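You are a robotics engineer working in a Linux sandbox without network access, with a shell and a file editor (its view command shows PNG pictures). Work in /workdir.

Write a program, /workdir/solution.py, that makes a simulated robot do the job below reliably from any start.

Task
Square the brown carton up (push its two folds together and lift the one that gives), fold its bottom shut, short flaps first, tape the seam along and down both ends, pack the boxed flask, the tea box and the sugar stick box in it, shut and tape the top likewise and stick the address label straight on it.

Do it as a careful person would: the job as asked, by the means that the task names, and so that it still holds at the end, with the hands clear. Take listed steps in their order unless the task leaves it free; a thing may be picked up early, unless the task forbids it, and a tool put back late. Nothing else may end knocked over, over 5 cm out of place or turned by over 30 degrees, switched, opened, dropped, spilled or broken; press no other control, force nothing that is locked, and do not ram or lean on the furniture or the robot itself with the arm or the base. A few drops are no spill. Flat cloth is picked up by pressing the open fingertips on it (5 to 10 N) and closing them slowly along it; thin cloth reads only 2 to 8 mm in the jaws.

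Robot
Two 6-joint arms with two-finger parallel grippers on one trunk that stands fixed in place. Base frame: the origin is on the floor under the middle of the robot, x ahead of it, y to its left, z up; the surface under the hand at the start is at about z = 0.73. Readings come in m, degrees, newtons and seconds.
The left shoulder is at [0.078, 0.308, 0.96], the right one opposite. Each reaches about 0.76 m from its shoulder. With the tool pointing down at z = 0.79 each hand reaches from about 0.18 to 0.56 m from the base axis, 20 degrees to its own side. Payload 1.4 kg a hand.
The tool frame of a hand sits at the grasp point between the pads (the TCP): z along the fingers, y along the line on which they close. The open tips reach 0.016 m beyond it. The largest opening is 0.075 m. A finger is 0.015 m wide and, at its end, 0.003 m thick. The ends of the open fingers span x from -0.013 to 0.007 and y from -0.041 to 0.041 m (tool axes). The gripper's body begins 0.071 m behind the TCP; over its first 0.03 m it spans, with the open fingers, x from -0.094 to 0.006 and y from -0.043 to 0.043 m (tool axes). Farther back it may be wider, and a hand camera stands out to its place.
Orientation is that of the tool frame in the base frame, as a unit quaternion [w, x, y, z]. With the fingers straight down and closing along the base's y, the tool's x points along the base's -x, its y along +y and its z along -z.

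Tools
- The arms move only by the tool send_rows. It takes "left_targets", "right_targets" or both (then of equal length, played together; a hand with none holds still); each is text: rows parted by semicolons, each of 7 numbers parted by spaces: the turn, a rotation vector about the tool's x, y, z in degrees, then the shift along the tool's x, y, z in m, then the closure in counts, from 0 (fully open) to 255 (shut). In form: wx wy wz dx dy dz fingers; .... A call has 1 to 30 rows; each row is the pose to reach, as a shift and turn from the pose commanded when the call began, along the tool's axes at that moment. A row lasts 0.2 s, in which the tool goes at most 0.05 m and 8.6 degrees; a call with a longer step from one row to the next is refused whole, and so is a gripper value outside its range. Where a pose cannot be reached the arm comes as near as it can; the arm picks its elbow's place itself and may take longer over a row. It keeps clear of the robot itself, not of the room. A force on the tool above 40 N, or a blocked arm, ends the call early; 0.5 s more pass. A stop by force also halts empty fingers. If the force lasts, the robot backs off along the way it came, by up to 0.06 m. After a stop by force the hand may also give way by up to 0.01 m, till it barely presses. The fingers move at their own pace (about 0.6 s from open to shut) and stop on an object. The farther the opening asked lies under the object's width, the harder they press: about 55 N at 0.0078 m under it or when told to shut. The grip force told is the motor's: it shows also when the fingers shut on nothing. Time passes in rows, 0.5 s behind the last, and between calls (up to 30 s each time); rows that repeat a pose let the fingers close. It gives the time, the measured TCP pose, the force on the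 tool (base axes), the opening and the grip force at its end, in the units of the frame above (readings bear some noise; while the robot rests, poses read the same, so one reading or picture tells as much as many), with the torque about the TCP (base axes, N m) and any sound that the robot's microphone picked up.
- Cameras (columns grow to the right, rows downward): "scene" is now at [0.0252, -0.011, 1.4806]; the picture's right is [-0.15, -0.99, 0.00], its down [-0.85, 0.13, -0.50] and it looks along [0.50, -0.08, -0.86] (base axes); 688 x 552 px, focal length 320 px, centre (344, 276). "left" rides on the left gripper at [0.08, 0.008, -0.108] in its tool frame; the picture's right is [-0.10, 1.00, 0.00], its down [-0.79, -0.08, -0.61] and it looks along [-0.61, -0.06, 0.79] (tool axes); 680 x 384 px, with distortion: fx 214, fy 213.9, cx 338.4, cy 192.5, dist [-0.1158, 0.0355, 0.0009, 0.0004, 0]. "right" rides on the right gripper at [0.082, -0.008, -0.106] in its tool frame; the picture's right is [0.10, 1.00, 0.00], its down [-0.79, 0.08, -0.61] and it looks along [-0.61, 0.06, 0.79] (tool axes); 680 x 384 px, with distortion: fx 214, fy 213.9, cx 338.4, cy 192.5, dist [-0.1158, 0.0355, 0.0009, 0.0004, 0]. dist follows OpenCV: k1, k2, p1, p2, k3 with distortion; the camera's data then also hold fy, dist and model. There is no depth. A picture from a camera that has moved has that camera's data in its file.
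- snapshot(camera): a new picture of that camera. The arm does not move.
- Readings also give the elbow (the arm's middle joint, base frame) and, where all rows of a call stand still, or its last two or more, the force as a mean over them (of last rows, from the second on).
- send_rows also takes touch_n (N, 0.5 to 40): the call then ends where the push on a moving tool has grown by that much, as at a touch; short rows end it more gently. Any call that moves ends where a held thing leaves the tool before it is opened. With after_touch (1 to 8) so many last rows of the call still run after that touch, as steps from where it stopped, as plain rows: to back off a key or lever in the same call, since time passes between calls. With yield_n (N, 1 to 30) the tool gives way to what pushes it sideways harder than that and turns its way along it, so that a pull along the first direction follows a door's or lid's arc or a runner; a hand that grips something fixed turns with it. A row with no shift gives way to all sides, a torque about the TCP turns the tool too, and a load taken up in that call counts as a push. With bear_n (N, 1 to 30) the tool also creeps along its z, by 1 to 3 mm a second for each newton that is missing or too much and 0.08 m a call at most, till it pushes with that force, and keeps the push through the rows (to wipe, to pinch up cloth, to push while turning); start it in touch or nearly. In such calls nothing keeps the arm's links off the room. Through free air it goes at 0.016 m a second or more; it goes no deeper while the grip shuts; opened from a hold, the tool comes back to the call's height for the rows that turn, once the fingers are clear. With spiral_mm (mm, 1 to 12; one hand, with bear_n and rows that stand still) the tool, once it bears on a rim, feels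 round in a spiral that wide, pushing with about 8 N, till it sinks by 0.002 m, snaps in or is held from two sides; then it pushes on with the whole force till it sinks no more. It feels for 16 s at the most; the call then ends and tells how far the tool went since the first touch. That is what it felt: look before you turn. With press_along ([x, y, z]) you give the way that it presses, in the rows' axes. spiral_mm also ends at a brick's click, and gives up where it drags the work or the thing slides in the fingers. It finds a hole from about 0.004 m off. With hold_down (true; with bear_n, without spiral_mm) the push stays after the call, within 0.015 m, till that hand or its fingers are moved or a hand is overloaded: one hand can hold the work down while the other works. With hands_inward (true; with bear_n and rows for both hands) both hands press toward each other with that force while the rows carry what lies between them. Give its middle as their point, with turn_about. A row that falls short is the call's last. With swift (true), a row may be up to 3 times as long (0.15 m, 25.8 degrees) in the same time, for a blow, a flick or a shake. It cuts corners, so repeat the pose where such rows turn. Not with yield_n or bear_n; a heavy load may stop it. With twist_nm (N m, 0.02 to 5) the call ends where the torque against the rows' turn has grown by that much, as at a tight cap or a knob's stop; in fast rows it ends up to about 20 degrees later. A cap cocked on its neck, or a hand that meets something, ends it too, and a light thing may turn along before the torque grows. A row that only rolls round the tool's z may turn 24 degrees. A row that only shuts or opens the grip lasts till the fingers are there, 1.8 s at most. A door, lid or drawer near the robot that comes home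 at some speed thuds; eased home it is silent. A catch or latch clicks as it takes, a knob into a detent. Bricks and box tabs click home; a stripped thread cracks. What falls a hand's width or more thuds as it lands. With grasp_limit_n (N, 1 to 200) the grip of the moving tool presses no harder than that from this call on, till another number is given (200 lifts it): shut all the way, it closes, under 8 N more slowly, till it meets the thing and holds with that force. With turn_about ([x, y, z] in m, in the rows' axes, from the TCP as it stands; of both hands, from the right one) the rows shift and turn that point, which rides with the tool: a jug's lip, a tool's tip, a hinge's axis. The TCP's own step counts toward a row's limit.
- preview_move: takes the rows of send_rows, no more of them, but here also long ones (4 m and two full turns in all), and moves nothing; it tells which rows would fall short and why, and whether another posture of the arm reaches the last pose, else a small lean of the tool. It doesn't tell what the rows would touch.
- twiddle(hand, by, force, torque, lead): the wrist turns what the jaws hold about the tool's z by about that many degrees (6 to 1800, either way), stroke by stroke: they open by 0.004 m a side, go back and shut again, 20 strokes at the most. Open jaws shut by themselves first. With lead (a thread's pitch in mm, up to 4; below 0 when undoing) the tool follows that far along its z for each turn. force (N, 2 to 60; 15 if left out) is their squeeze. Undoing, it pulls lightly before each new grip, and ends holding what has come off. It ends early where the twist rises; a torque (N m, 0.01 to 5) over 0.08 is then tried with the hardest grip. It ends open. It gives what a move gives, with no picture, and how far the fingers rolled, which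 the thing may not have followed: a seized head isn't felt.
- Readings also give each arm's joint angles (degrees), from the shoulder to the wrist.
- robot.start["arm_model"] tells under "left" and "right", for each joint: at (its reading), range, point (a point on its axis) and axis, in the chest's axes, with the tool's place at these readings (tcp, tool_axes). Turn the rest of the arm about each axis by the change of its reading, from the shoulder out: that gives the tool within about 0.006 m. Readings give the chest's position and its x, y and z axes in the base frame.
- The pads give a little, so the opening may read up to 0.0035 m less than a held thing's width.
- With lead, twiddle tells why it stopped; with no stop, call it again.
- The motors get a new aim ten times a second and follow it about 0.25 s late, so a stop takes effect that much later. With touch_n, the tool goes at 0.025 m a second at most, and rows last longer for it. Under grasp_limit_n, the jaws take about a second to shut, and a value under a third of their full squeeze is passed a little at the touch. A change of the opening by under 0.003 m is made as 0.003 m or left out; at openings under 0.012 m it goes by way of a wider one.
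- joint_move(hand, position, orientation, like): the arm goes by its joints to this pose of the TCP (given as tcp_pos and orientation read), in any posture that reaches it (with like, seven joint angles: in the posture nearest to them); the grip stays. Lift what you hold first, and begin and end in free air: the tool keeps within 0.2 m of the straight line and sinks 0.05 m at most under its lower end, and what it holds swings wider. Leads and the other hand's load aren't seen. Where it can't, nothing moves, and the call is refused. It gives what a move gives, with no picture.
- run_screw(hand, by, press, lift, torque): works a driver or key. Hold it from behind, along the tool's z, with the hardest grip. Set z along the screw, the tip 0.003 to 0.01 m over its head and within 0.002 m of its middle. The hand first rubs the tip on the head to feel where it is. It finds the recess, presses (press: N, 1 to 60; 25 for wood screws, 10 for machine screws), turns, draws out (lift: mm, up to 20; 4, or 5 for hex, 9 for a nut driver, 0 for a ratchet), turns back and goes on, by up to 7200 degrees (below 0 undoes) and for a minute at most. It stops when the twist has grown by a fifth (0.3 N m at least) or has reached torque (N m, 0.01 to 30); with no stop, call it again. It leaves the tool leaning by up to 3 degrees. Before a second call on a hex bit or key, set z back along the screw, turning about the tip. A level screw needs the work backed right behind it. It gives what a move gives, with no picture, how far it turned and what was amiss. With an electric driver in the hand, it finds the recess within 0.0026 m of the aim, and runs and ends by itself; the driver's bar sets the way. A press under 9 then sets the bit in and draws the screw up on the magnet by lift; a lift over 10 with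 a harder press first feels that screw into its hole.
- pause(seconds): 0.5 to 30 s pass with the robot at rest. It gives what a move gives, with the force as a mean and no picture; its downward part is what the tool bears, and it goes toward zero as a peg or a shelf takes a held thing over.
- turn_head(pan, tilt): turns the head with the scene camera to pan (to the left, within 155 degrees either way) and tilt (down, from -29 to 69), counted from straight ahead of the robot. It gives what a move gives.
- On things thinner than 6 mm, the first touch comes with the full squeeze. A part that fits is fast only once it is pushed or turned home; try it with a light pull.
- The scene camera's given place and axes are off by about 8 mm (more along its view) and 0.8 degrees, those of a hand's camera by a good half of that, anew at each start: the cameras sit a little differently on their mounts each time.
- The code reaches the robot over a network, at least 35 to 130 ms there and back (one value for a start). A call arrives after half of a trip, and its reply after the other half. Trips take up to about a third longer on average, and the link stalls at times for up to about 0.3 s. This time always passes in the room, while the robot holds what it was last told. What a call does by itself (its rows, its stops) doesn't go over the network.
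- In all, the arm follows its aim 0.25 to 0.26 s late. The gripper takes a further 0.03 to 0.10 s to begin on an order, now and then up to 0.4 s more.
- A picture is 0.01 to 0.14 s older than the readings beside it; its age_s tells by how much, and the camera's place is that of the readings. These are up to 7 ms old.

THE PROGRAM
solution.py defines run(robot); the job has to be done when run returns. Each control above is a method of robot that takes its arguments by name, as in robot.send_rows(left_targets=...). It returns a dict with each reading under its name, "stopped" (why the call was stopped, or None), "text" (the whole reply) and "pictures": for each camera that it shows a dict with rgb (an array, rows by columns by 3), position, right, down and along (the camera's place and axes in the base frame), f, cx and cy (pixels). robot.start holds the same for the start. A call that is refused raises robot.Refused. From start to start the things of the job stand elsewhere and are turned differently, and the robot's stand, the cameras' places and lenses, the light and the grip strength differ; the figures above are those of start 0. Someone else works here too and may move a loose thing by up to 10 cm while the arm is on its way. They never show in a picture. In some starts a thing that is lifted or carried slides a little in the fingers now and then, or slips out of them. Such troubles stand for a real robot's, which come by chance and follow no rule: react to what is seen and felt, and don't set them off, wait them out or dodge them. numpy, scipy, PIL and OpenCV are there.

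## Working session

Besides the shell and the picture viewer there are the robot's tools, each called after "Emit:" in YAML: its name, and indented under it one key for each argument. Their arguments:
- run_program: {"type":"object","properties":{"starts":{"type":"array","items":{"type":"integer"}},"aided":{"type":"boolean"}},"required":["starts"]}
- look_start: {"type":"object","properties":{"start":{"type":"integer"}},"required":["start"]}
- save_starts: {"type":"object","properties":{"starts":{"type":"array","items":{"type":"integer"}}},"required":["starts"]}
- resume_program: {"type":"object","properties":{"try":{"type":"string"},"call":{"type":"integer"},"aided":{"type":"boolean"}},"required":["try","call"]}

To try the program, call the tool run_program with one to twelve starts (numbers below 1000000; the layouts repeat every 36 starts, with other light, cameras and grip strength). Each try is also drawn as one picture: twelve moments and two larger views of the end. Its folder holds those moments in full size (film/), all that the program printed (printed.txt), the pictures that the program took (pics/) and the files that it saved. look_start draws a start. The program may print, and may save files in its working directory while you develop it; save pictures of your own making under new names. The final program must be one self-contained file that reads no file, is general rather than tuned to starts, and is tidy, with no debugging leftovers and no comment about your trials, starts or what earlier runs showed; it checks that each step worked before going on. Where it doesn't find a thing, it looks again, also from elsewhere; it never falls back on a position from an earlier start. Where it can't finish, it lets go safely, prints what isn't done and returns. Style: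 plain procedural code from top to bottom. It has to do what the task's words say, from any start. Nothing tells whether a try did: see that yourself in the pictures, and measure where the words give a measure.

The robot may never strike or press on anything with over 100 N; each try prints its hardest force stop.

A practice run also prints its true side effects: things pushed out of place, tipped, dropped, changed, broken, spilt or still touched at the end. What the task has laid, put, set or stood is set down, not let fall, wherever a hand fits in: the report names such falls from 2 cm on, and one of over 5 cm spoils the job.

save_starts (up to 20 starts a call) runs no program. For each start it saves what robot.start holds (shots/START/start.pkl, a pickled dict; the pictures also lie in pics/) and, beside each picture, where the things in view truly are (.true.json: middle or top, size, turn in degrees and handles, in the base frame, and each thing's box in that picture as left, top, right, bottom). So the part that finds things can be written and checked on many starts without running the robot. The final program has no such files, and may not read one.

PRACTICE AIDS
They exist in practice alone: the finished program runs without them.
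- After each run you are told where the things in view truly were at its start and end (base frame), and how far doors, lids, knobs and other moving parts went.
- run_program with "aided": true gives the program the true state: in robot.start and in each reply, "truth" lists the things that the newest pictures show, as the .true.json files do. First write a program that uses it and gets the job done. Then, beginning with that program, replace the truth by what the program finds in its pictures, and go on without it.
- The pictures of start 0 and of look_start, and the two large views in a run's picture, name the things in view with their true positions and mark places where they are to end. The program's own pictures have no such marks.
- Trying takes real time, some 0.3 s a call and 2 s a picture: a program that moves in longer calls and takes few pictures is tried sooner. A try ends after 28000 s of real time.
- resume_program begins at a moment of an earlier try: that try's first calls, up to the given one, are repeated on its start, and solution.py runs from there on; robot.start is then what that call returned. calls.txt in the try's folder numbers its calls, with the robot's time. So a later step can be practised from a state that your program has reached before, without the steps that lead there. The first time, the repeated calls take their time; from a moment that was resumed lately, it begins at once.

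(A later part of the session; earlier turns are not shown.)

```bash
cd /workdir; cat src/2_*.py
```

```text
# ---------------------------------------------------------------- pictures

# Colours are logarithms of red/green and blue/green, counted from the table's.
NEUTRAL = (0.18, -0.13)
BROWN = (0.38, -0.43)
PLATE = block((0.039, 0, 0.87), (0.238, 0.856, 0))
FINGERS = [np.array(part) / 1000 for part in (
    [[5.6, -38.3, 16], [4.2, -41.2, 16], [-6.1, -37.5, 13.6], [-39.5, -37.5, -32.6], [7, -43.9, -12.8]],
    [[-39.5, -37.5, -32.6], [7, -43.9, -12.8], [7, -64.1, -61.7]],
    [[5, 37.7, 16], [4.8, 40.1, 16], [-7.4, 37.5, 14.9], [-39.7, 37.5, -36], [7, 43.9, -13.2]],
    [[-39.7, 37.5, -36], [7, 43.9, -13.2], [7, 59.4, -50.5], [7, 59.5, -70]])]


def project(view, points):
    d = (points - view["position"]) @ view["axes"]
    return view["middle"] + view["f"] * d[..., :2] / np.maximum(d[..., 2:], 0.02)


def on_level(view, pixels, z):
    rays = np.c_[(pixels - view["middle"]) / view["f"], np.ones(len(pixels))] @ view["axes"].T
    return view["position"] + rays * (z - view["position"][2]) / rays[:, 2:]


def corrected(view, error):
    """The view of a camera that is shifted and turned on its mount."""
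    return dict(view, position=view["position"] + view["axes"] @ error[:3], axes=view["axes"] @ Rotation.from_rotvec(error[3:]).as_matrix())


def carried(view, old, new):
    """The view of a camera that rides along from one pose of the tool to another."""
    R = new[1] @ old[1].T
    return dict(view, position=new[0] + R @ (view["position"] - old[0]), axes=R @ view["axes"])


def develop(picture, camera):
    """A picture without distortion and its colours, where the robot's readings place it."""
    rgb = np.asarray(picture["rgb"])
    if picture.get("dist") is not None:
        lens = np.array([[picture["f"], 0, picture["cx"]], [0, picture["fy"], picture["cy"]], [0, 0, 1]])
        rgb = cv2.undistort(rgb, lens, np.array(picture["dist"], float))
    light = np.log(cv2.GaussianBlur(rgb.astype(np.float32), (0, 0), 0.7) + 1)
    colour = np.dstack([light[..., 0] - light[..., 1], light[..., 2] - light[..., 1], light[..., 1]])
    if camera not in STATE["table colour"]:
        bright = colour[colour[..., 2] > np.percentile(colour[..., 2], 30)]
        blueness = bright[:, 1] - bright[:, 0]
        STATE["table colour"][camera] = np.median(bright[blueness > np.percentile(blueness, 95) - 0.08], axis=0)
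    return {"rgb": rgb, "colour": colour - STATE["table colour"][camera], "f": picture["f"], "position": np.array(picture["position"]),
            "axes": np.column_stack([picture[k] for k in ("right", "down", "along")]),
            "middle": np.array([picture["cx"], picture["cy"]]) - 0.5, "print": 7 if camera == "scene" else 31}


def look(camera="scene"):
    """A new picture, from where the camera truly is, with the parts marked that the arms hide."""
    picture = STATE["robot"].snapshot(camera=camera)["pictures"][camera]
    view = corrected(develop(picture, camera), STATE["mount"][camera])
    if camera in HANDS:
        view = carried(view, read_pose(camera), pose(camera))
    arms = np.zeros(view["rgb"].shape[:2], np.uint8)
    for hand in HANDS:
        middles, radii = present_body(hand)
        middles, radii = np.vstack([middles, np.linspace(root(hand), middles[0], 6)]), np.r_[radii, np.full(6, 0.06)]
        for pixel, depth, radius in zip(project(view, middles), (middles - view["position"]) @ view["axes"][:, 2], radii):
            if depth > 0.05:
                cv2.circle(arms, (int(pixel[0]), int(pixel[1])), int(view["f"] * (radius + 0.02) / depth), 1, -1)
    grey = (distance(view, NEUTRAL) < 0.13) | (view["colour"][..., 2] < -1.6)
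    solid = cv2.morphologyEx((grey * arms).astype(np.uint8), cv2.MORPH_OPEN, np.ones((4, 4)))
    return dict(view, hidden=cv2.dilate(solid, np.ones((5, 5))) > 0)


def distance(view, colour):
    return np.hypot(view["colour"][..., 0] - colour[0], view["colour"][..., 1] - colour[1])


def tinted(view, colour):
    """Evidence for a colour: +1 on it, -1 on the table and on grey, NaN on other colours and behind the arms."""
    length = np.hypot(*colour)
    along = view["colour"][..., :2] @ colour / length
    aside = view["colour"][..., :2] @ (colour[1], -colour[0]) / length
    other = (np.abs(aside) > 0.16 + 0.1 * length) & (distance(view, NEUTRAL) > 0.13)
    evidence = np.where(distance(view, NEUTRAL) < 0.06, -1, np.clip(2 * along / length - 1, -1, 1))
    return np.where(other | view["hidden"], np.nan, evidence).astype(np.float32)


def without_print(evidence, width):
    """Evidence for a convex thing with the print and the glare on it left out; these may cut it by this width."""
    patches = cv2.morphologyEx(cv2.morphologyEx((evidence > 0).astype(np.uint8), cv2.MORPH_OPEN, np.ones((3, 3))), cv2.MORPH_CLOSE, np.ones((width, width)))
    for contour in cv2.findContours(patches, cv2.RETR_EXTERNAL, cv2.CHAIN_APPROX_SIMPLE)[0]:
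        hull = cv2.convexHull(contour)
        if cv2.contourArea(hull) < 1.7 * cv2.contourArea(contour):
            cv2.fillConvexPoly(patches, hull, 1)
    return np.where((cv2.erode(patches, np.ones((5, 5))) > 0) & ~(evidence > 0.5), 0.5, evidence)


def in_front(view, points):
    return ((points - view["position"]) @ view["axes"][:, 2]).min() > 0.03


def outline(view, parts):
    mask = np.zeros(view["rgb"].shape[:2], np.uint8)
    for part in parts:
        if in_front(view, part):
            cv2.fillConvexPoly(mask, cv2.convexHull(np.round(16 * project(view, part)).astype(np.int32)), 1, shift=4)
    return mask


def edge_points(view, parts, evidence, reach):
    """Where the evidence steps down near the outline of the parts: the two corners of each edge, the place between
    them, the outward direction and the pixel."""
    uv, first, spots = project(view, np.concatenate(parts)), 0, [np.zeros((0, 3))]
    for part in parts:
        hull = first + cv2.convexHull(uv[first:first + len(part)].astype(np.float32), returnPoints=False)[:, 0]
        first += len(part)
        for i, j in zip(hull, np.roll(hull, -1)) if in_front(view, part) else ():
            count = min(int(np.linalg.norm(uv[j] - uv[i]) / 2.5), 60)
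            spots.append(np.c_[np.full(count, i), np.full(count, j), (np.arange(count) + 0.5) / max(count, 1)])
    i, j, part = np.concatenate(spots).T
    i, j, part = i.astype(int), j.astype(int), part[:, None]
    along = (uv[j] - uv[i]) / np.linalg.norm(uv[j] - uv[i], axis=1)[:, None]
    out = along[:, ::-1] * [1, -1]
    at = uv[i] + part * (uv[j] - uv[i])
    outer = map_coordinates(outline(view, parts), (at + 1.8 * out).T[::-1], order=0, cval=1) == 0
    i, j, part, along, out, at = (a[outer] for a in (i, j, part, along, out, at))
    offsets = np.arange(-reach - 2, reach + 2.1, 0.25)
    across = at[:, None] + offsets[:, None] * out[:, None]
    line = np.mean([map_coordinates(evidence, (across + k * along[:, None]).T[::-1], order=1, cval=np.nan).T for k in (-1, 0, 1)], axis=0)
    step = np.nan_to_num(sum(line[:, 8 - k:len(offsets) - 8 - k] - line[:, 8 + k:len(offsets) - 8 + k] for k in (2, 4, 6, 8)) / 8)
    best = (step * (1 - 0.3 * (offsets[8:-8] / reach) ** 2)).argmax(1)
    keep = (step.max(1) > 0.3) & (best > 0) & (best < step.shape[1] - 1)
    return [a[keep] for a in (i, j, part, out, at + offsets[8 + best][:, None] * out)]


def fit(scenes, guess, spread, reaches=(10, 6, 3, 2)):
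    """Moves a model till its outline lies on the steps of the evidence. scenes(x) gives, for each picture, the view,
    the model's convex parts and the evidence. Returns x and how many points of the outline agree with it."""
    x, spread = np.array(guess, float), np.array(spread, float)
    for reach in reaches:
        found = [edge_points(*scene, reach) for scene in scenes(x)]

        def misfit(x):
            gaps = []
            for (view, parts, _), (i, j, part, out, at) in zip(scenes(x), found):
                uv = project(view, np.concatenate(parts))
                gaps.append(((uv[i] + part * (uv[j] - uv[i]) - at) * out).sum(1))
            return np.concatenate(gaps)

        gaps, step = misfit(x), np.zeros(len(x))
        slopes = np.column_stack([(misfit(x + 0.01 * change) - gaps) / 0.01 for change in np.diag(spread)])
        for scale in (1, 0.5, 0.25, 0.25, 0.25):
            weights = 1 / (1 + ((gaps + slopes @ step) / (scale * reach)) ** 2) / max(reach, 3) ** 2
            step = -np.linalg.solve(slopes.T * weights @ slopes + np.eye(len(x)), slopes.T * weights @ gaps + (x - guess) / spread)
        x = x + step * spread
    return x, int((np.abs(gaps + slopes @ step) < 1).sum())


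def climb(view, model, evidence, guess, spread):
    """Shifts a model till it covers as much of the evidence as it can. Returns what it covers and its parameters."""
    evidence, reluctance = np.nan_to_num(evidence), 3 + 0.001 * outline(view, model(guess)).sum()

    def cover(x):
        mask = outline(view, model(x))
        left, top, width, height = cv2.boundingRect(mask)
        window = np.s_[top:top + height, left:left + width]
        return (evidence[window] * mask[window]).sum() - reluctance * (((x - guess) / spread) ** 2).sum()

    x = np.array(guess, float)
    best = cover(x)
    for scale in (1, 0.5, 0.25, 0.12):
        for _ in range(8):
            before = best
            for change in np.vstack([np.diag(spread), -np.diag(spread)]) * scale:
                score = cover(x + change)
                if score > best:
                    best, x = score, x + change
            if best == before:
                break
    return best, x


def locate(view, model, evidence, guesses, spread):
    """The parameters of a model that suit a picture best, and how well they do: 1 for a whole and sharp match."""
    spread = np.array(spread, float)
    x = max((climb(view, model, evidence, np.array(guess, float), spread) for guess in guesses), key=lambda found: found[0])[1]
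    x = fit(lambda x: [(view, model(x), evidence)], x, spread)[0]
    mask = outline(view, model(x))
    width = int(np.sqrt(mask.sum()) / 8) * 2 + 5
    band = np.ones((width, width))
    inside, around = evidence[mask > cv2.erode(mask, band)], evidence[cv2.dilate(mask, band) > mask]
    if min(np.isfinite(inside).sum() - 0.3 * len(inside), np.isfinite(around).sum() - 0.3 * len(around)) <= 0:
        return x, 0.0
    return x, (np.nanmean(inside) - np.nanmean(around)) / 2


def blobs(view, evidence, z, count=2):
    """Where the largest patches of evidence lie over the table, taken to be at the height z."""
    mask = cv2.morphologyEx((np.nan_to_num(evidence) > 0).astype(np.uint8), cv2.MORPH_CLOSE, np.ones((5, 5)))
    _, _, stats, middles = cv2.connectedComponentsWithStats(cv2.morphologyEx(mask, cv2.MORPH_OPEN, np.ones((3, 3))))
    spots = on_level(view, middles[1:], z)[np.argsort(-stats[1:, cv2.CC_STAT_AREA]), :2]
    near, left = STATE["edges"]
    return spots[(spots[:, 0] > near - 0.05) & (spots[:, 0] < 1.05) & (spots[:, 1] < left + 0.05) & (spots[:, 1] > -0.9)][:count]


# ---------------------------------------------------------------- the things

BOXES = {"flask": ((0.17, 0.054, 0.054), (-0.13, 0.07)), "tea": ((0.115, 0.052, 0.042), (-0.27, -0.46)), "sugar": ((0.11, 0.045, 0.035), (0.63, 0.07))}
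ROLL = np.array([[0.033 + 0.055 * cos(a), 0.0075 + 0.055 * sin(a), w] for a in range(0, 360, 20) for w in (-0.024, 0.024)])
GUN = [ROLL, block((-0.09, -0.018, 0), (0.126, 0.022, 0.03))]
LABEL = block((-0.026, 0, 0.075), (0.114, 0.076, 0))
LEAFLET = np.array([[-0.0965, -0.21, 0], [-0.0965, 0.21, 0], [0.06, -0.21, 0.265], [0.06, 0.21, 0.265]])
FLAT = [np.array([[u + du, v, np.interp(v, (0.035, 0.203), (0.0135, 0.0055))] for du in (0, 0.091) for v in strip])
        for u in (-0.1365, -0.0455, 0.0455) for strip in ((0.203, 0.12), (0.12, 0.035), (0.035, -0.045), (-0.045, -0.125), (-0.125, -0.203))]


def shape(name, view):
    """A thing's parts in its own frame, the evidence for it in a picture, its size and the yaws at which to look for it."""
    light = np.where(view["hidden"], np.nan, view["colour"][..., 2])
    if name in BOXES:
        size, colour = BOXES[name]
        size = THINGS[name][2] if name in THINGS else size
        return [block((0, 0, size[2] / 2), size)], without_print(tinted(view, colour), view["print"]), size, range(0, 180, 45)
    if name == "gun":
        warm = np.maximum(view["colour"][..., :2] @ (1.0, -1.0) - 0.3, 2 * view["colour"][..., 0] - 1.2)
        warm = np.where(np.isnan(light) | (distance(view, BROWN) < 0.12), np.nan, np.clip(3 * warm - 1.5, -1, 1))
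        return [part + 0.029 * Z for part in GUN], warm, (0.307, 0.125, 0.058), range(0, 360, 45)
    if name == "feeder":
        dark = np.where(distance(view, NEUTRAL) < 0.12, 1, np.clip(-2.5 * light - 1.2, -1, 1))
        dark = np.where(np.isnan(light) | (distance(view, (0.08, -0.04)) > 0.2) | (view["colour"][..., 0] < -0.06), -1, dark)
        return [block((0, 0, 0.0375), (0.118, 0.12, 0.075)), LABEL], dark, (0.118, 0.12, 0.075), (-20, 20)
    if name == "leaflet":
        white = np.where(distance(view, NEUTRAL) < 0.1, np.clip(8 * light - 2.4, -1, 1), -1)
        return [LEAFLET], without_print(np.where(np.isnan(light), np.nan, white), 31), (0.193, 0.42, 0.265), (-15, 15)
    return FLAT, tinted(view, BROWN), (0.273, 0.413, 0.014), (-20, 20)


def find(name, view):
    """Looks for a thing near where it was, then anywhere on the table, and notes its place. Returns how well it is seen, or 0."""
    parts, evidence, size, yaws = shape(name, view)
    spread = (0.02, 0.02, 12)
    x, match = None, 0
    if name in THINGS:
        centre, yaw, _ = THINGS[name]
        x, match = locate(view, lambda x: posed(parts, *x), evidence, [(*centre[:2], yaw)], spread)
    if match < 0.6:
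        guesses = [(*spot, yaw) for spot in blobs(view, evidence, TABLE + size[2] / 2) for yaw in yaws]
        if guesses:
            x, match = max((x, match), locate(view, lambda x: posed(parts, *x), evidence, guesses, spread), key=lambda found: found[1])
    if match < 0.5:
        return 0
    THINGS[name] = (on_table(*x[:2]), wrap(x[2]), size)
    return match


def find_edges(view):
    """The x of the table's near edge and the y of its left edge."""
    blue = ((distance(view, (0, 0)) < 0.07) & (view["colour"][..., 2] > -0.45)).astype(np.uint8)
    _, labels, stats, _ = cv2.connectedComponentsWithStats(cv2.morphologyEx(blue, cv2.MORPH_OPEN, np.ones((3, 3))))
    spots = on_level(view, np.argwhere(labels == 1 + stats[1:, cv2.CC_STAT_AREA].argmax())[:, ::-1], TABLE)
    STATE["edges"] = np.percentile(spots[:, 0], 0.5), np.percentile(spots[:, 1], 99.7)


def survey(*needed):
    """Notes anew where the needed things are; where one isn't seen, looks again with the hands aside and the head turned."""
    for pan in (None, -10, 15, -35):
        if pan is not None:
            rest(*[hand for hand in HANDS if not ARMS[hand]["held"] and not ARMS[hand]["way"][3].any()])
            STATE["robot"].turn_head(pan=pan, tilt=62)
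        view = look()
        needed = [name for name in needed if not find(name, view)]
        if pan is not None:
            STATE["robot"].turn_head(pan=-10, tilt=62)
        if not needed:
            return
    raise Trouble("can't find the " + " and the ".join(needed))


def glance():
    """Notes things that have clearly been moved. The arms may hide too much of them to tell more."""
    view = look()
    for name, before in list(THINGS.items()):
        if name in (*BOXES, "gun") and find(name, view) and np.linalg.norm(THINGS[name][0] - before[0]) < 0.025:
            THINGS[name] = before


# ---------------------------------------------------------------- the carton

# A standing carton's yaw points to its far long wall; a lying one's along its flaps, from the near ones to the far ones.
RIM = {"bottom up": 0.187, "upright": 0.105}
LYING = {"lying": (0.273, 0.247, 0.177), "on end": (0.193, 0.177, 0.247)}
FLAP = 0.085
OPEN, SHUT = (0, 0, 0, 0), (90, 90, 90, 90)


def carton_parts(form, shear, folds):
    """The walls and the upper flaps (left, near, right, far), which are folded inward by these angles."""
    if form in LYING:
        walls = block((0, 0, LYING[form][2] / 2), LYING[form])
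        return [walls + np.outer(walls[:, 2], sin(shear) * Y + (cos(shear) - 1) * Z)]
    rim = np.array([[x, y + x * sin(shear), RIM[form]] for x, y in ((0.0885, 0.1235), (-0.0885, 0.1235), (-0.0885, -0.1235), (0.0885, -0.1235))])
    parts = [np.vstack([rim, rim * [1, 1, 0]])]
    for a, b, fold in zip(rim, np.roll(rim, -1, axis=0), folds):
        edge = FLAP * (cos(fold) * Z + sin(fold) * np.cross(Z, b - a) / np.linalg.norm(b - a))
        parts.append(np.array([a, b, a + edge, b + edge]))
    return parts


def carton_at(form, place, folds=OPEN):
    size = LYING[form] if form in LYING else (0.177, 0.247, RIM[form] + 0.004 + FLAP * cos(min(*folds, 90)))
    return on_table(*place[0][:2]), place[1], size


def note_carton(form, place, folds=OPEN):
    THINGS["carton"] = carton_at(form, place, folds)
    STATE.update(form=form, folds=np.array(folds, float))


def on_rim(form, place):
    return on_table(*place[0][:2]) + RIM.get(form, 0) * Z, place[1]


def drawings(view):
    """Where the leaflet's drawings have the carton's colour."""
    leaflet = outline(view, posed([LEAFLET], *THINGS["leaflet"][0][:2], THINGS["leaflet"][1]))
    return cv2.dilate(leaflet * (tinted(view, BROWN) > 0), np.ones((5, 5))) > 0


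def match_carton(view, form, folds, wide):
    """How well the carton is seen in this form, near where it was or anywhere, and its place, shear and folds."""
    evidence, shears = np.where(STATE["drawings"], np.nan, tinted(view, BROWN)), (0, -35, -65) if form == "lying" else (0,)
    guesses = [(*THINGS["carton"][0][:2], THINGS["carton"][1], 0, *folds)] if "carton" in THINGS else []
    if wide:
        guesses += [(*(spot - 0.085 * sin(shear) * heading(yaw + 90)[:2]), yaw, shear, *folds) for shear in shears for yaw in range(-60, 91, 30)
                    for spot in blobs(view, evidence, TABLE + 0.1, 1)]
    if not guesses:
        return 0, form, None
    spread = (0.02, 0.02, 12, 2 if "bottom taped" in DONE else 15 if form == "lying" else 5, 4, 4, 4, 4)
    x, match = locate(view, lambda x: posed(carton_parts(form, x[3], x[4:]), *x[:3]), evidence, guesses, spread)
    x[2] = wrap(x[2], 180) if form in LYING else wrap(x[2] - 30, 180) + 30
    return match, form, x


def accept_carton(match, form, x):
    check(match > 0.65, "the carton isn't seen")
    note_carton(form, (x[:2], x[2]), x[4:])
    STATE["shear"] = x[3]
    return on_rim(form, THINGS["carton"])


def find_carton(folds=None):
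    """Looks for the carton, whose flaps should stand at `folds`, where it should be and then anywhere.
    Returns the middle of its rim (of its footprint while it lies) and its yaw."""
    folds = STATE["folds"] if folds is None else folds
    found = match_carton(look(), STATE["form"], folds, False)
    if found[0] < 0.72:
        found = match_carton(look(), STATE["form"], folds, True)
    return accept_carton(*found)


def confirm_carton():
    """Makes sure that the carton is still where it was when the hands set out."""
    name, folds = "flat" if "flat" in THINGS else "carton", STATE["folds"]
    before = THINGS[name]
    seen = find(name, look()) if name == "flat" else find_carton()
    check(seen and apart(before, THINGS[name]) < 0.02, "the carton was moved")
    THINGS[name], STATE["folds"] = before, folds


def sprung_back():
    """The angles at which the upper flaps stand when they are let go."""
    return np.array(SHUT) if STATE["sealed"] else np.maximum(0.58 * (STATE["bent"] - 12.6), 0)


def recognise_carton():
    """Finds out how the carton stands after it was tipped, or after something went wrong."""
    forms = {"lying": OPEN, "bottom up": sprung_back()}
    if "bottom taped" in DONE:
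        forms = {"upright": sprung_back()} if DONE & set(BOXES) else {"bottom up": SHUT, "on end": OPEN, "upright": OPEN}
    view = look()
    found = max((match_carton(view, form, folds, True) for form, folds in forms.items()), key=lambda found: found[0])
    if STATE["form"] in ("flat", "lying") and (found[1] == "lying" and found[2][3] < -80 or found[0] < 0.65) and find("flat", view):
        THINGS.pop("carton", None)
        STATE["form"] = "flat"
    else:
        accept_carton(*found)
        THINGS.pop("flat", None)


# ---------------------------------------------------------------- calibration

LOOKS = {"left": [((0.30, 0.12, 0.90), (-25, 85, 0)), ((0.42, 0.10, 0.88), (-40, 60, 0)), ((0.40, 0.20, 0.90), (20, 75, 0)),
                  ((0.42, 0.05, 0.90), (-75, 35, 50)), ((0.42, 0.05, 0.90), (-60, 30, -60))],
         "right": [((0.30, -0.30, 0.90), (20, 85, 0)), ((0.42, -0.25, 0.88), (5, 55, 0)), ((0.40, -0.45, 0.90), (30, 70, 0)),
                   ((0.43, -0.28, 0.88), (55, 46, 0)), ((0.42, -0.22, 0.90), (20, 30, -90))]}


def calibrate_scene():
    """Finds how the scene camera sits on its mount from the outline of the robot's own base plate."""
    STATE["robot"].turn_head(pan=-10, tilt=62)
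    view = look()
    dark = -2 * np.exp(2 * view["colour"][..., 2])
    error, agree = fit(lambda x: [(corrected(view, x), [PLATE], dark)], np.zeros(6), (0.01, 0.01, 0.02, 0.02, 0.02, 0.02), (14, 7, 4, 2, 2))
    check(agree > 60, "the base plate isn't seen")
    STATE["mount"]["scene"] = STATE["mount"]["scene"] + error
    find_edges(corrected(view, error))


def take_looks(hand):
    """Pictures of the things from several postures, each with the pose at which it was taken."""
    looks = []
    for p, angles in LOOKS[hand]:
        travel(hand, way(p, tool(*angles), WIDE))
        looks.append((look(hand), joints(hand), pose(hand)))
    rest(hand)
    return looks


def calibrate_arm(hand, looks, home):
    """Finds the hand camera's place from the fingers in its pictures, then the offsets of the joints from the things in them.
    The readings' position is about true in the posture `home`."""
    view, _, (p, R) = looks[0]
    light = np.log(cv2.GaussianBlur(np.max([v["rgb"].mean(2) for v, _, _ in looks], axis=0), (0, 0), 0.7) + 1)
    dark = 1 - (np.clip(light - np.median(light[300:330, 300:380]), 0.15, 0.75) - 0.15) / 0.3
    fingers = [p + (part * [1, SIDE[hand], 1]) @ R.T for part in FINGERS]
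    mount = fit(lambda x: [(corrected(view, np.r_[x, 0, 0, 0]), fingers, dark)], np.zeros(3), np.full(3, 0.005), (24, 16, 10, 5, 3, 2))[0]
    marks = []
    for view, q, at in looks:
        for name in (*BOXES, "flat"):
            parts, evidence = shape(name, view)[:2]
            marks.append((posed(parts, *THINGS[name][0][:2], THINGS[name][1]), evidence))

    def shift(x):
        return forward(hand, home)[0][4] - forward(hand, home + x[:6])[0][4] + x[6:9]

    def scenes(x):
        views = []
        for view, q, at in looks:
            points, axes = forward(hand, q + x[:6])
            views += [carried(corrected(view, np.r_[mount, x[9:]]), at, (points[4] + shift(x), axes))] * 4
        return [(view, *mark) for view, mark in zip(views, marks)]

    x, agree = fit(scenes, np.zeros(12), (0.7, 0.7, 0.7, 2.5, 2.5, 2.5) + (0.002,) * 3 + (0.005,) * 3, (24, 16, 10, 6, 3, 2))
    check(agree > 300, "the %s hand's pictures don't match the scene" % hand)
    STATE["mount"][hand] = np.r_[mount, x[9:]]
    ARMS[hand].update(offset=x[:6], shift=shift(x))
    ARMS[hand]["way"] = way(*pose(hand), WIDE)


def get_bearings():
    rest(*HANDS)
    STATE["table colour"].clear()
    calibrate_scene()
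    THINGS.clear()
    names = (*BOXES, "flat", "gun", "feeder", "leaflet")
    survey(*names)
    STATE["drawings"] = drawings(look())
    STATE.setdefault("gun place", THINGS["gun"])
    for hand in HANDS:
        if not ARMS[hand]["offset"].any():
            before, looks = dict(THINGS), take_looks(hand)
            survey(*names)
            check(all(apart(before[name], THINGS[name]) < 0.015 for name in (*BOXES, "flat")), "something was moved")
            calibrate_arm(hand, looks, ARMS[hand]["home"])
    DONE.add("bearings")
```

```bash
cd /workdir; cat src/3_*.py src/4_*.py
```

```text
# ---------------------------------------------------------------- moving loose things

# A grasp is a thing's name with the TCP's place and the tool's axes in the thing's own frame.
WEIGHT = {"flask": 2.5, "tea": 0.7, "sugar": 1.0, "gun": 3.8}
GUN_BALLS = np.array([[0.033, 0.0075, 0.029, 0.06], [0.1, -0.035, 0.029, 0.036], [0.135, -0.045, 0.029, 0.03],
                      [-0.09, -0.018, 0.029, 0.02], [-0.135, -0.018, 0.029, 0.02]])
HANDLE = np.array([-0.052, -0.018, 0.026])
FOR_TAPING = ("gun", HANDLE, tool(180, 105))


def box_grasp(name, pitch, ahead):
    return name, np.array([ahead, 0, THINGS[name][2][2] - 0.004]), tool(0, pitch)


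def holding(grasp, origin, axes, width=0.0, borne=1.0, push=(0, 0, 0), at=(0, 0, 0)):
    """The way that puts a grasped thing's frame at `origin`, bears part of its weight and pushes at its point `at`."""
    name, spot, grip = grasp
    weight, balance = borne * WEIGHT[name] * Z, np.array([0.02 * (name == "gun"), 0, 0.025])
    twist = np.cross(axes @ (balance - spot), weight) + np.cross(axes @ (at - spot), push)
    return way(origin + axes @ spot, axes @ grip, width, weight + push, twist=twist)


def over(grasp, place, rise, width=0.0, borne=0.0):
    return holding(grasp, place[0] + rise * Z, turn(Z, place[1]), width, borne)


def cover(grasp, size=None):
    """Balls, in the tool's axes, that cover a grasped thing."""
    name, spot, grip = grasp
    balls = GUN_BALLS
    if name in BOXES:
        length, width, height = size
        balls = np.array([[x, 0, height / 2, 0.65 * width] for x in np.linspace(-0.5, 0.5, 4) * (length - width)])
    return [np.c_[(balls[:, :3] - spot) @ grip, balls[:, 3]]]


def grasp_ease(hand, grasp, place, things):
    return ease(hand, [over(grasp, place, rise, WIDE) for rise in (0, 0.075)], things)


def pick_up(hand, grasp, yaw):
    """Takes a thing, whose yaw is counted as `yaw`, and lifts it a little."""
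    name = grasp[0]
    place = THINGS[name] = (THINGS[name][0], yaw, THINGS[name][2])
    travel(hand, over(grasp, place, 0.06, WIDE))
    if find(name, look(hand)) and apart(place, THINGS[name]) < (0.022 if name == "gun" else 0.015):
        place = blend(place, (THINGS[name][0], yaw + wrap(THINGS[name][1] - yaw, 180)), 0 if name == "gun" else 0.6)
    else:
        rest(hand)
        survey(name)
        check(apart(place, THINGS[name]) < 0.012, "the %s was moved" % name)
        travel(hand, over(grasp, place, 0.06, WIDE))
    move(hand, over(grasp, place, 0.04, WIDE), speed=0.1)
    trim(hand)
    move(hand, over(grasp, place, 0, WIDE), speed=0.08)
    check(lag(hand)[2] < 0.01, "the fingers don't get down beside the " + name)
    move(hand, over(grasp, place, 0), grasp_limit_n=200 if name == "gun" else 14)
    check(opening(hand) > 0.015, "the %s isn't in the jaws" % name)
    length, width, height = THINGS.pop(name)[2]
    if name in BOXES and abs(opening(hand) + 0.001 - height) < abs(opening(hand) + 0.001 - width):
        width, height = height, width
    ARMS[hand].update(held=cover(grasp, (length, width, height)), grasp=grasp, source=(*place[:2], (length, width, height)))
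    move(hand, over(grasp, place, 0.01, borne=1), over(grasp, place, 0.075, borne=1), speed=0.08)
    glance()


def vacant(place, size):
    return all(gap((*place[:2], size), THINGS[name]) > 0.003 for name in BOXES if name in THINGS)


def put_down(hand, place):
    grasp = ARMS[hand]["grasp"]
    travel(hand, over(grasp, place, 0.075, borne=1))
    glance()
    check(vacant(place, ARMS[hand]["source"][2]), "something lies where the %s is to go" % grasp[0])
    trim(hand)
    move(hand, over(grasp, place, 0.015, borne=1), speed=0.08)
    if lag(hand)[2] > 0.012:
        move(hand, over(grasp, place, 0.075, borne=1), speed=0.08)
        raise Trouble("the %s doesn't get down to the table" % grasp[0])
    move(hand, over(grasp, place, 0, borne=1), over(grasp, place, -0.004), speed=0.05)
    width = min(opening(hand) + 0.025, WIDE)
    ARMS[hand]["held"] = []
    THINGS[grasp[0]] = (*place[:2], ARMS[hand]["source"][2])
    move(hand, over(grasp, place, 0, width))
    move(hand, over(grasp, place, 0.07, width), speed=0.1)


def put_back(hand):
    """Sets down what a hand holds where it came from, or on the nearest free spot."""
    centre, yaw, size = ARMS[hand]["source"]
    spots = [(centre + distance * heading(angle), yaw) for distance in (0, 0.03, 0.06, 0.09, 0.12) for angle in range(0, 360, 45)]
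    free = [spot for spot in spots if vacant(spot, size) and grasp_ease(hand, ARMS[hand]["grasp"], spot, obstacles()) > 0]
    put_down(hand, (free + spots)[0])


def let_go(hand):
    """Sets down what a hand holds, or opens it, and draws it back."""
    untrim(hand)
    if ARMS[hand]["held"] and opening(hand) > 0.015:
        put_back(hand)
    else:
        (p, R), width = pose(hand), min(opening(hand) + 0.015, WIDE)
        ARMS[hand]["held"] = []
        move(hand, *[way(p, R, width)] * 3, way(p - 0.06 * R[:, 2] + 0.02 * Z, R, width), speed=0.08)


def gun_grasp(start, goal, things):
    """How well the gun can be moved from its handle's end, from where the wrist can turn it far, and the best grasp for that."""
    grasps = [("gun", HANDLE, tool(0, pitch)) for pitch in (65, 75, 55, 85, 45, 38)]
    return max(((min(grasp_ease("right", grasp, place, things) for place in (start, goal)), grasp) for grasp in grasps), key=lambda found: found[0])


def shift_gun(goal):
    pick_up("right", gun_grasp(THINGS["gun"], goal, obstacles("gun"))[1], THINGS["gun"][1])
    put_down("right", goal)


def dragging(place, top, rise=0.0, push=(0, 0, 0)):
    R, tip = tool(place[1], 80), on_table(*place[0][:2]) + (top + rise) * Z
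    return way(tip - R @ TIP, R, WIDE, push, tip)


def drag(start, goal, top, press):
    """Slides the carton over the table with the open fingertips pressed on its top."""
    travel("right", dragging(start, top, 0.05))
    confirm_carton()
    move("right", dragging(start, top, 0.015), speed=0.08)
    trim("right")
    shift, goal = (goal[0] - start[0]) * [1, 1, 0], blend(start, goal, 1 + min(0.4, 0.02 / apart(start, goal)))
    pull = 0.45 * press * shift / max(np.linalg.norm(shift), 0.02)
    move("right", dragging(start, top), dragging(start, top, 0, -press * Z), speed=0.05)
    move("right", *[dragging(blend(start, goal, part), top, 0, pull - press * Z) for part in (0, 0.25, 0.5, 0.75, 1)], speed=0.06, spin=20)
    move("right", dragging(goal, top, 0, -press * Z), dragging(goal, top), dragging(goal, top, 0.06), speed=0.08)


def slide_to(goal):
    """Slides the shut carton to a place, unless it is near enough, and returns how it then stands."""
    box = find_carton(SHUT)
    for _ in range(3):
        if apart(box, goal) > 0.02:
            drag(box, goal, RIM[STATE["form"]] + 0.004, 8)
            note_carton(STATE["form"], goal, SHUT)
            rest("right")
            box = find_carton(SHUT)
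    return box


# ---------------------------------------------------------------- squaring and turning the carton

# The flat carton gives only to a push right at the level of its creases. Each hand gets an edge of a fingertip to that
# level by standing its other finger on the table.
SPAN = 0.41
LEFT_EDGE = np.array([0, -0.003, 0.016])
RIGHT_EDGE = np.array([0, 0.0128, 0.016])


def at_left_fold(flat, out=0.0, rise=0.0, push=0.0, down=0.0):
    centre, yaw = flat[:2]
    v, R = heading(yaw + 90), tool(yaw - 68, 50, -90)
    edge = centre + (SPAN / 2 + out) * v + (0.0037 + rise) * Z
    return way(edge - R @ LEFT_EDGE, R, 0, -push * v - down * Z, edge)


def at_right_fold(flat, span, tilt, push=0.0, down=0.0, rise=0.0):
    """The finger's edge `span` from the left fold, on a line tilted up from the table, pushing toward that fold."""
    centre, yaw = flat[:2]
    v, R = heading(yaw + 90), tool(yaw + 68, 67, 90)
    edge = centre + (SPAN / 2 - span * cos(tilt)) * v + (0.01 + span * sin(tilt) + rise) * Z
    return way(edge - R @ RIGHT_EDGE, R, 0.019, push * (cos(tilt) * v - sin(tilt) * Z) - down * Z, edge)


def opened_to(flat, angle):
    """The side of the right hand's shut fingers leads the lifted fold to where the walls stand at this angle."""
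    centre, yaw = flat[:2]
    v, lean = heading(yaw + 90), np.interp(angle, (60, 105, 125), (5, 33, 40))
    across, up = 0.237 + 0.167 * cos(angle), 0.167 * sin(angle)
    slope = np.interp(angle, (90, 120), (np.degrees(np.arctan2(up, across)), 85))
    R = turn(Z, yaw) @ turn(X, -lean) @ turn(Y, -np.interp(lean, (20, 40), (8, 22))) @ tool(0, 90)
    point = centre + (SPAN / 2 - across) * v + (0.008 + up) * Z
    return way(point - R @ [0, 0.007, 0.006], R, 0, 3 * (cos(slope) * v - sin(slope) * Z), point)


def tube_of(flat):
    return flat[0] + 0.1 * heading(flat[1] + 90), flat[1]


def squaring_ease(flat, things):
    flat = (flat[0] + 0.018 * heading(flat[1] + 90), flat[1])
    return min(ease("left", [at_left_fold(flat, 0, 0, 6, 5), at_left_fold(flat, 0.07, 0.06), at_left_fold(flat, 0.14, 0.18)], things),
               ease("right", [at_right_fold(flat, SPAN + 0.035, 0), at_right_fold(flat, SPAN, 20, 18), opened_to(flat, 105), opened_to(flat, 145)], things))


def pop_open(flat):
    """Pushes the two folds together and lifts the right one till the walls part.
    Returns where the carton then lies, and how far out the left hand stands."""
    yaw, v = flat[1], heading(flat[1] + 90)
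    flat, clear_of = (flat[0] + 0.018 * v, yaw), SPAN + 0.035
    travel("left", at_left_fold(flat, 0, 0.06))
    travel("right", at_right_fold(flat, clear_of, 0, rise=0.06))
    confirm_carton()
    follow({"left": [at_left_fold(flat, 0, 0.015)], "right": [at_right_fold(flat, clear_of, 0, rise=0.015)]}, speed=0.1, grasp_limit_n=200)
    trim(*HANDS)
    follow({"left": [at_left_fold(flat), at_left_fold(flat, down=5)],
            "right": [at_right_fold(flat, clear_of, 0), at_right_fold(flat, clear_of, 0, down=2.5)]}, speed=0.04)
    rise = lag("right")[2]
    move("right", at_right_fold(flat, SPAN, 0, 1, 0.5, rise), at_right_fold(flat, SPAN, 0, 8, 1, rise), speed=0.04)
    fold = point_of("right", RIGHT_EDGE) + SPAN * v
    out = (point_of("left", LEFT_EDGE) - fold) @ v
    check(-0.015 < out < 0.025, "the fingers aren't at the folds")
    flat = (flat[0] + ((fold - flat[0]) @ v - SPAN / 2) * v, yaw)
    follow({"left": [at_left_fold(flat, out, 0, 3, 5)] * 4, "right": [at_right_fold(flat, SPAN, tilt, 9, -0.5) for tilt in (2, 8, 14, 20)]}, speed=0.1)
    for push in range(11, 28, 2):
        follow({"left": [at_left_fold(flat, out, 0, 0.4 * push, 4)] * 6, "right": [at_right_fold(flat, SPAN, 20, push, -0.5)] * 6}, speed=0.08)
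        if np.linalg.norm(point_of("right", RIGHT_EDGE) - fold) < SPAN - 0.02:
            return flat, out
    follow({"left": [at_left_fold(flat, out, 0, 2, 4)] * 3, "right": [at_right_fold(flat, SPAN, tilt, 7) for tilt in (20, 10, 0)]}, speed=0.1)
    raise Trouble("the folds don't give")


def over_fold(flat, out, first):
    """Leads the lifted fold on from the angle `first` to well past square, so that it springs back to about square."""
    angles = np.linspace(first, 102, 6)
    follow({"left": [at_left_fold(flat, out, 0, 2, 3)] * 6, "right": [opened_to(flat, angle) for angle in angles]}, speed=0.06)
    move("left", at_left_fold(flat, out + 0.003), at_left_fold(flat, 0.07, 0.06), at_left_fold(flat, 0.14, 0.18))
    THINGS.pop("flat", None)
    note_carton("lying", (flat[0] + 0.085 * heading(flat[1] + 90), flat[1]))
    move("right", *[opened_to(flat, angle) for angle in (*range(115, 146, 10), 145, *range(140, 80, -10))], speed=0.06)
    p, R = pose("right")
    move("right", way(p - 0.05 * heading(flat[1] + 90) + 0.05 * Z, R), speed=0.08)
    rest(*HANDS)
    recognise_carton()


def square_carton():
    if STATE["form"] == "lying":
        (centre, yaw), angle = find_carton(), max(80 + STATE["shear"], 5)
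        flat = (centre - 0.0815 * heading(yaw + 90), yaw)
        travel("left", at_left_fold(flat, 0.008, 0.04))
        travel("right", opened_to((flat[0] - 0.03 * heading(yaw + 90) + 0.03 * Z, yaw), angle))
        move("left", at_left_fold(flat, 0.008), at_left_fold(flat, 0.008, down=3), speed=0.05)
        move("right", opened_to((flat[0] - 0.03 * heading(yaw + 90), yaw), angle), speed=0.06)
        over_fold(flat, 0.003, angle)
        return
    prepare("flat")
    for _ in range(3):
        if apart(THINGS["flat"], PLAN["square"]) > 0.014:
            drag(THINGS["flat"], PLAN["square"], 0.012, 5)
            THINGS["flat"] = (*PLAN["square"], THINGS["flat"][2])
            rest("right")
            survey("flat")
    over_fold(*pop_open(THINGS["flat"]), 60)


def standing_up(form, start, goal, swing, k, pitch, flap, part, rise=0.0, back=0.0, width=0.0):
    """The right hand on the upper near flap of a lying carton, which is tipped by `k` about its far lower edge while that
    edge slides `part` of the way. The hand is pitched by `pitch` and swung by `swing`, the flap raised by `flap`."""
    depth, _, high = LYING[form]
    high -= 0.004
    foot, yaw = blend((on_table(*start[0][:2]) + depth / 2 * heading(start[1]), start[1]), (goal[0] - high / 2 * heading(goal[1]), goal[1]), part)
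    hinge = (depth - FLAP) * (sin(k) * Z - cos(k) * X) + high * (cos(k) * Z + sin(k) * X)
    p = foot + rise * Z + turn(Z, yaw) @ (hinge + 0.07 * (sin(flap) * Z - cos(flap) * X) + back * (sin(pitch) * Z - cos(pitch) * X))
    return way(p, turn(Z, yaw) @ turn(Y, pitch) @ tool(swing, 0, -90), width, 0.5 * Z * (k > 0))


def standing_ease(form, start, goal, things, first=0):
    """How well the right hand can stand the carton up, and its best swing for that."""
    stages = ((0, 34, 0, 0, 0, 0.045, 0.05), (0, 34, 0, 0), (42, 42, 42, 0.4), (64, 64, 64, 1, 0.008), (78, 66, 66, 1), (90, 54, 88, 1, 0.02, 0.035, WIDE))[first:]
    return max((ease("right", [standing_up(form, start, goal, swing, *stage) for stage in stages], things) - abs(swing - 20) / 300, swing)
               for swing in (0, 10, 20, 35))


def stand_up(goal):
    """Pinches the upper near flap and stands the carton on its far end. `goal` has the yaw of the way it tips."""
    form, start = STATE["form"], find_carton()
    swing = standing_ease(form, start, goal, obstacles("carton"))[1]

    def at(*stage):
        return standing_up(form, start, goal, swing, *stage)

    travel("right", at(0, 34, 0, 0, 0, 0.045, 0.05))
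    confirm_carton()
    move("right", at(0, 34, 0, 0, 0, 0, 0.05), *[at(0, 34, 5, 0, 0, 0, 0.014)] * 3, at(22, 34, 27, 0, 0, 0, 0.014), speed=0.1, grasp_limit_n=15)
    move("right", at(22, 34, 30, 0))
    check(opening("right") > 0.0015, "the flap isn't in the jaws")
    move("right", at(34, 34, 34, 0.1, 0.004), at(42, 42, 42, 0.4, 0.012), at(55, 55, 55, 0.8, 0.012), at(64, 64, 64, 1, 0.008), speed=0.12, spin=30)
    move("right", at(66, 66, 66, 1, -0.002), at(78, 66, 66, 1, -0.002), speed=0.06, spin=25)
    note_carton(*(("bottom up", goal) if form == "lying" else ("upright", (goal[0], goal[1] + 90))))
    move("right", *[at(78, 66, 72, 1, 0, 0, 0.02)] * 2, at(84, 64, 84, 1, 0, 0, 0.03), at(90, 62, 92, 1, 0, 0, 0.04),
         at(90, 62, 86, 1, 0, 0, WIDE), at(90, 54, 88, 1, 0.02, 0.035, WIDE), speed=0.06)
    rest("right")
    recognise_carton()


def stand_bottom_up():
    prepare()
    stand_up(PLAN["shut bottom up"])


def tumbling(hand, start, goal, k, out=0.0, rise=0.0, push=0.0):
    """A hand's outer finger on a long wall at the near end of the bottom-up carton, which is tipped by `k` toward its far end."""
    side = SIDE[hand]
    near, yaw = blend((on_table(*start[0][:2]) + 0.1 * heading(start[1] + 90), start[1] - 90), (goal[0] + 0.04 * heading(goal[1]), goal[1]), min(k / 70, 1))
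    outward = side * heading(yaw + 90)
    R = turn(Z, yaw) @ turn(Y, np.interp(k, (0, 90), (22, 84) if side > 0 else (44, 76)) - 90) @ turn(X, -side * 42) @ tool(0, 90)
    tip = near + (0.2235 * sin(k) + 0.128 * cos(k) + rise) * Z + (0.0885 + out) * outward
    return way(tip - R @ [-0.003, side * WIDE / 2, 0.016], R, WIDE, -push * outward + 0.4 * Z * (k > 0), tip)


def tumbling_ease(start, goal, things, count=5):
    stages = ((0, 0.045, 0.03), (0, 0, 0, 5), (45, 0, 0, 5), (90, 0, 0.04, 5), (90, 0.05, 0.03))[:count]
    return min(ease(hand, [tumbling(hand, start, goal, *stage) for stage in stages], things) for hand in HANDS)


def lay_on_end():
    """Lifts the near end of the bottom-up carton between both hands till it hangs, and sets it down on its far end."""
    prepare()
    start, goal = find_carton(), PLAN["on end"]

    def at(*stage):
        return lambda hand: tumbling(hand, start, goal, *stage)

    for hand in HANDS:
        travel(hand, at(0, 0.045, 0.03)(hand))
    confirm_carton()
    both(at(0, 0.03), at(0, 0.015), speed=0.12, grasp_limit_n=200)
    trim(*HANDS)
    both(at(0, 0, 0, 5), speed=0.06)
    both(*[at(k, 0, rise, 5) for k, rise in ((10, 0.005), (25, 0.005), (45, 0.005), (60, 0.012), (90, 0.04))], speed=0.08, spin=30)
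    both(at(90, 0, -0.008, 5), speed=0.06)
    untrim(*HANDS)
    both(at(90), at(90, 0.02), at(90, 0.05, 0.03), speed=0.1)
    note_carton("on end", goal)
    rest(*HANDS)
    recognise_carton()


def stand_upright():
    prepare()
    stand_up((PLAN["pack"][0], PLAN["pack"][1] - 90))
```

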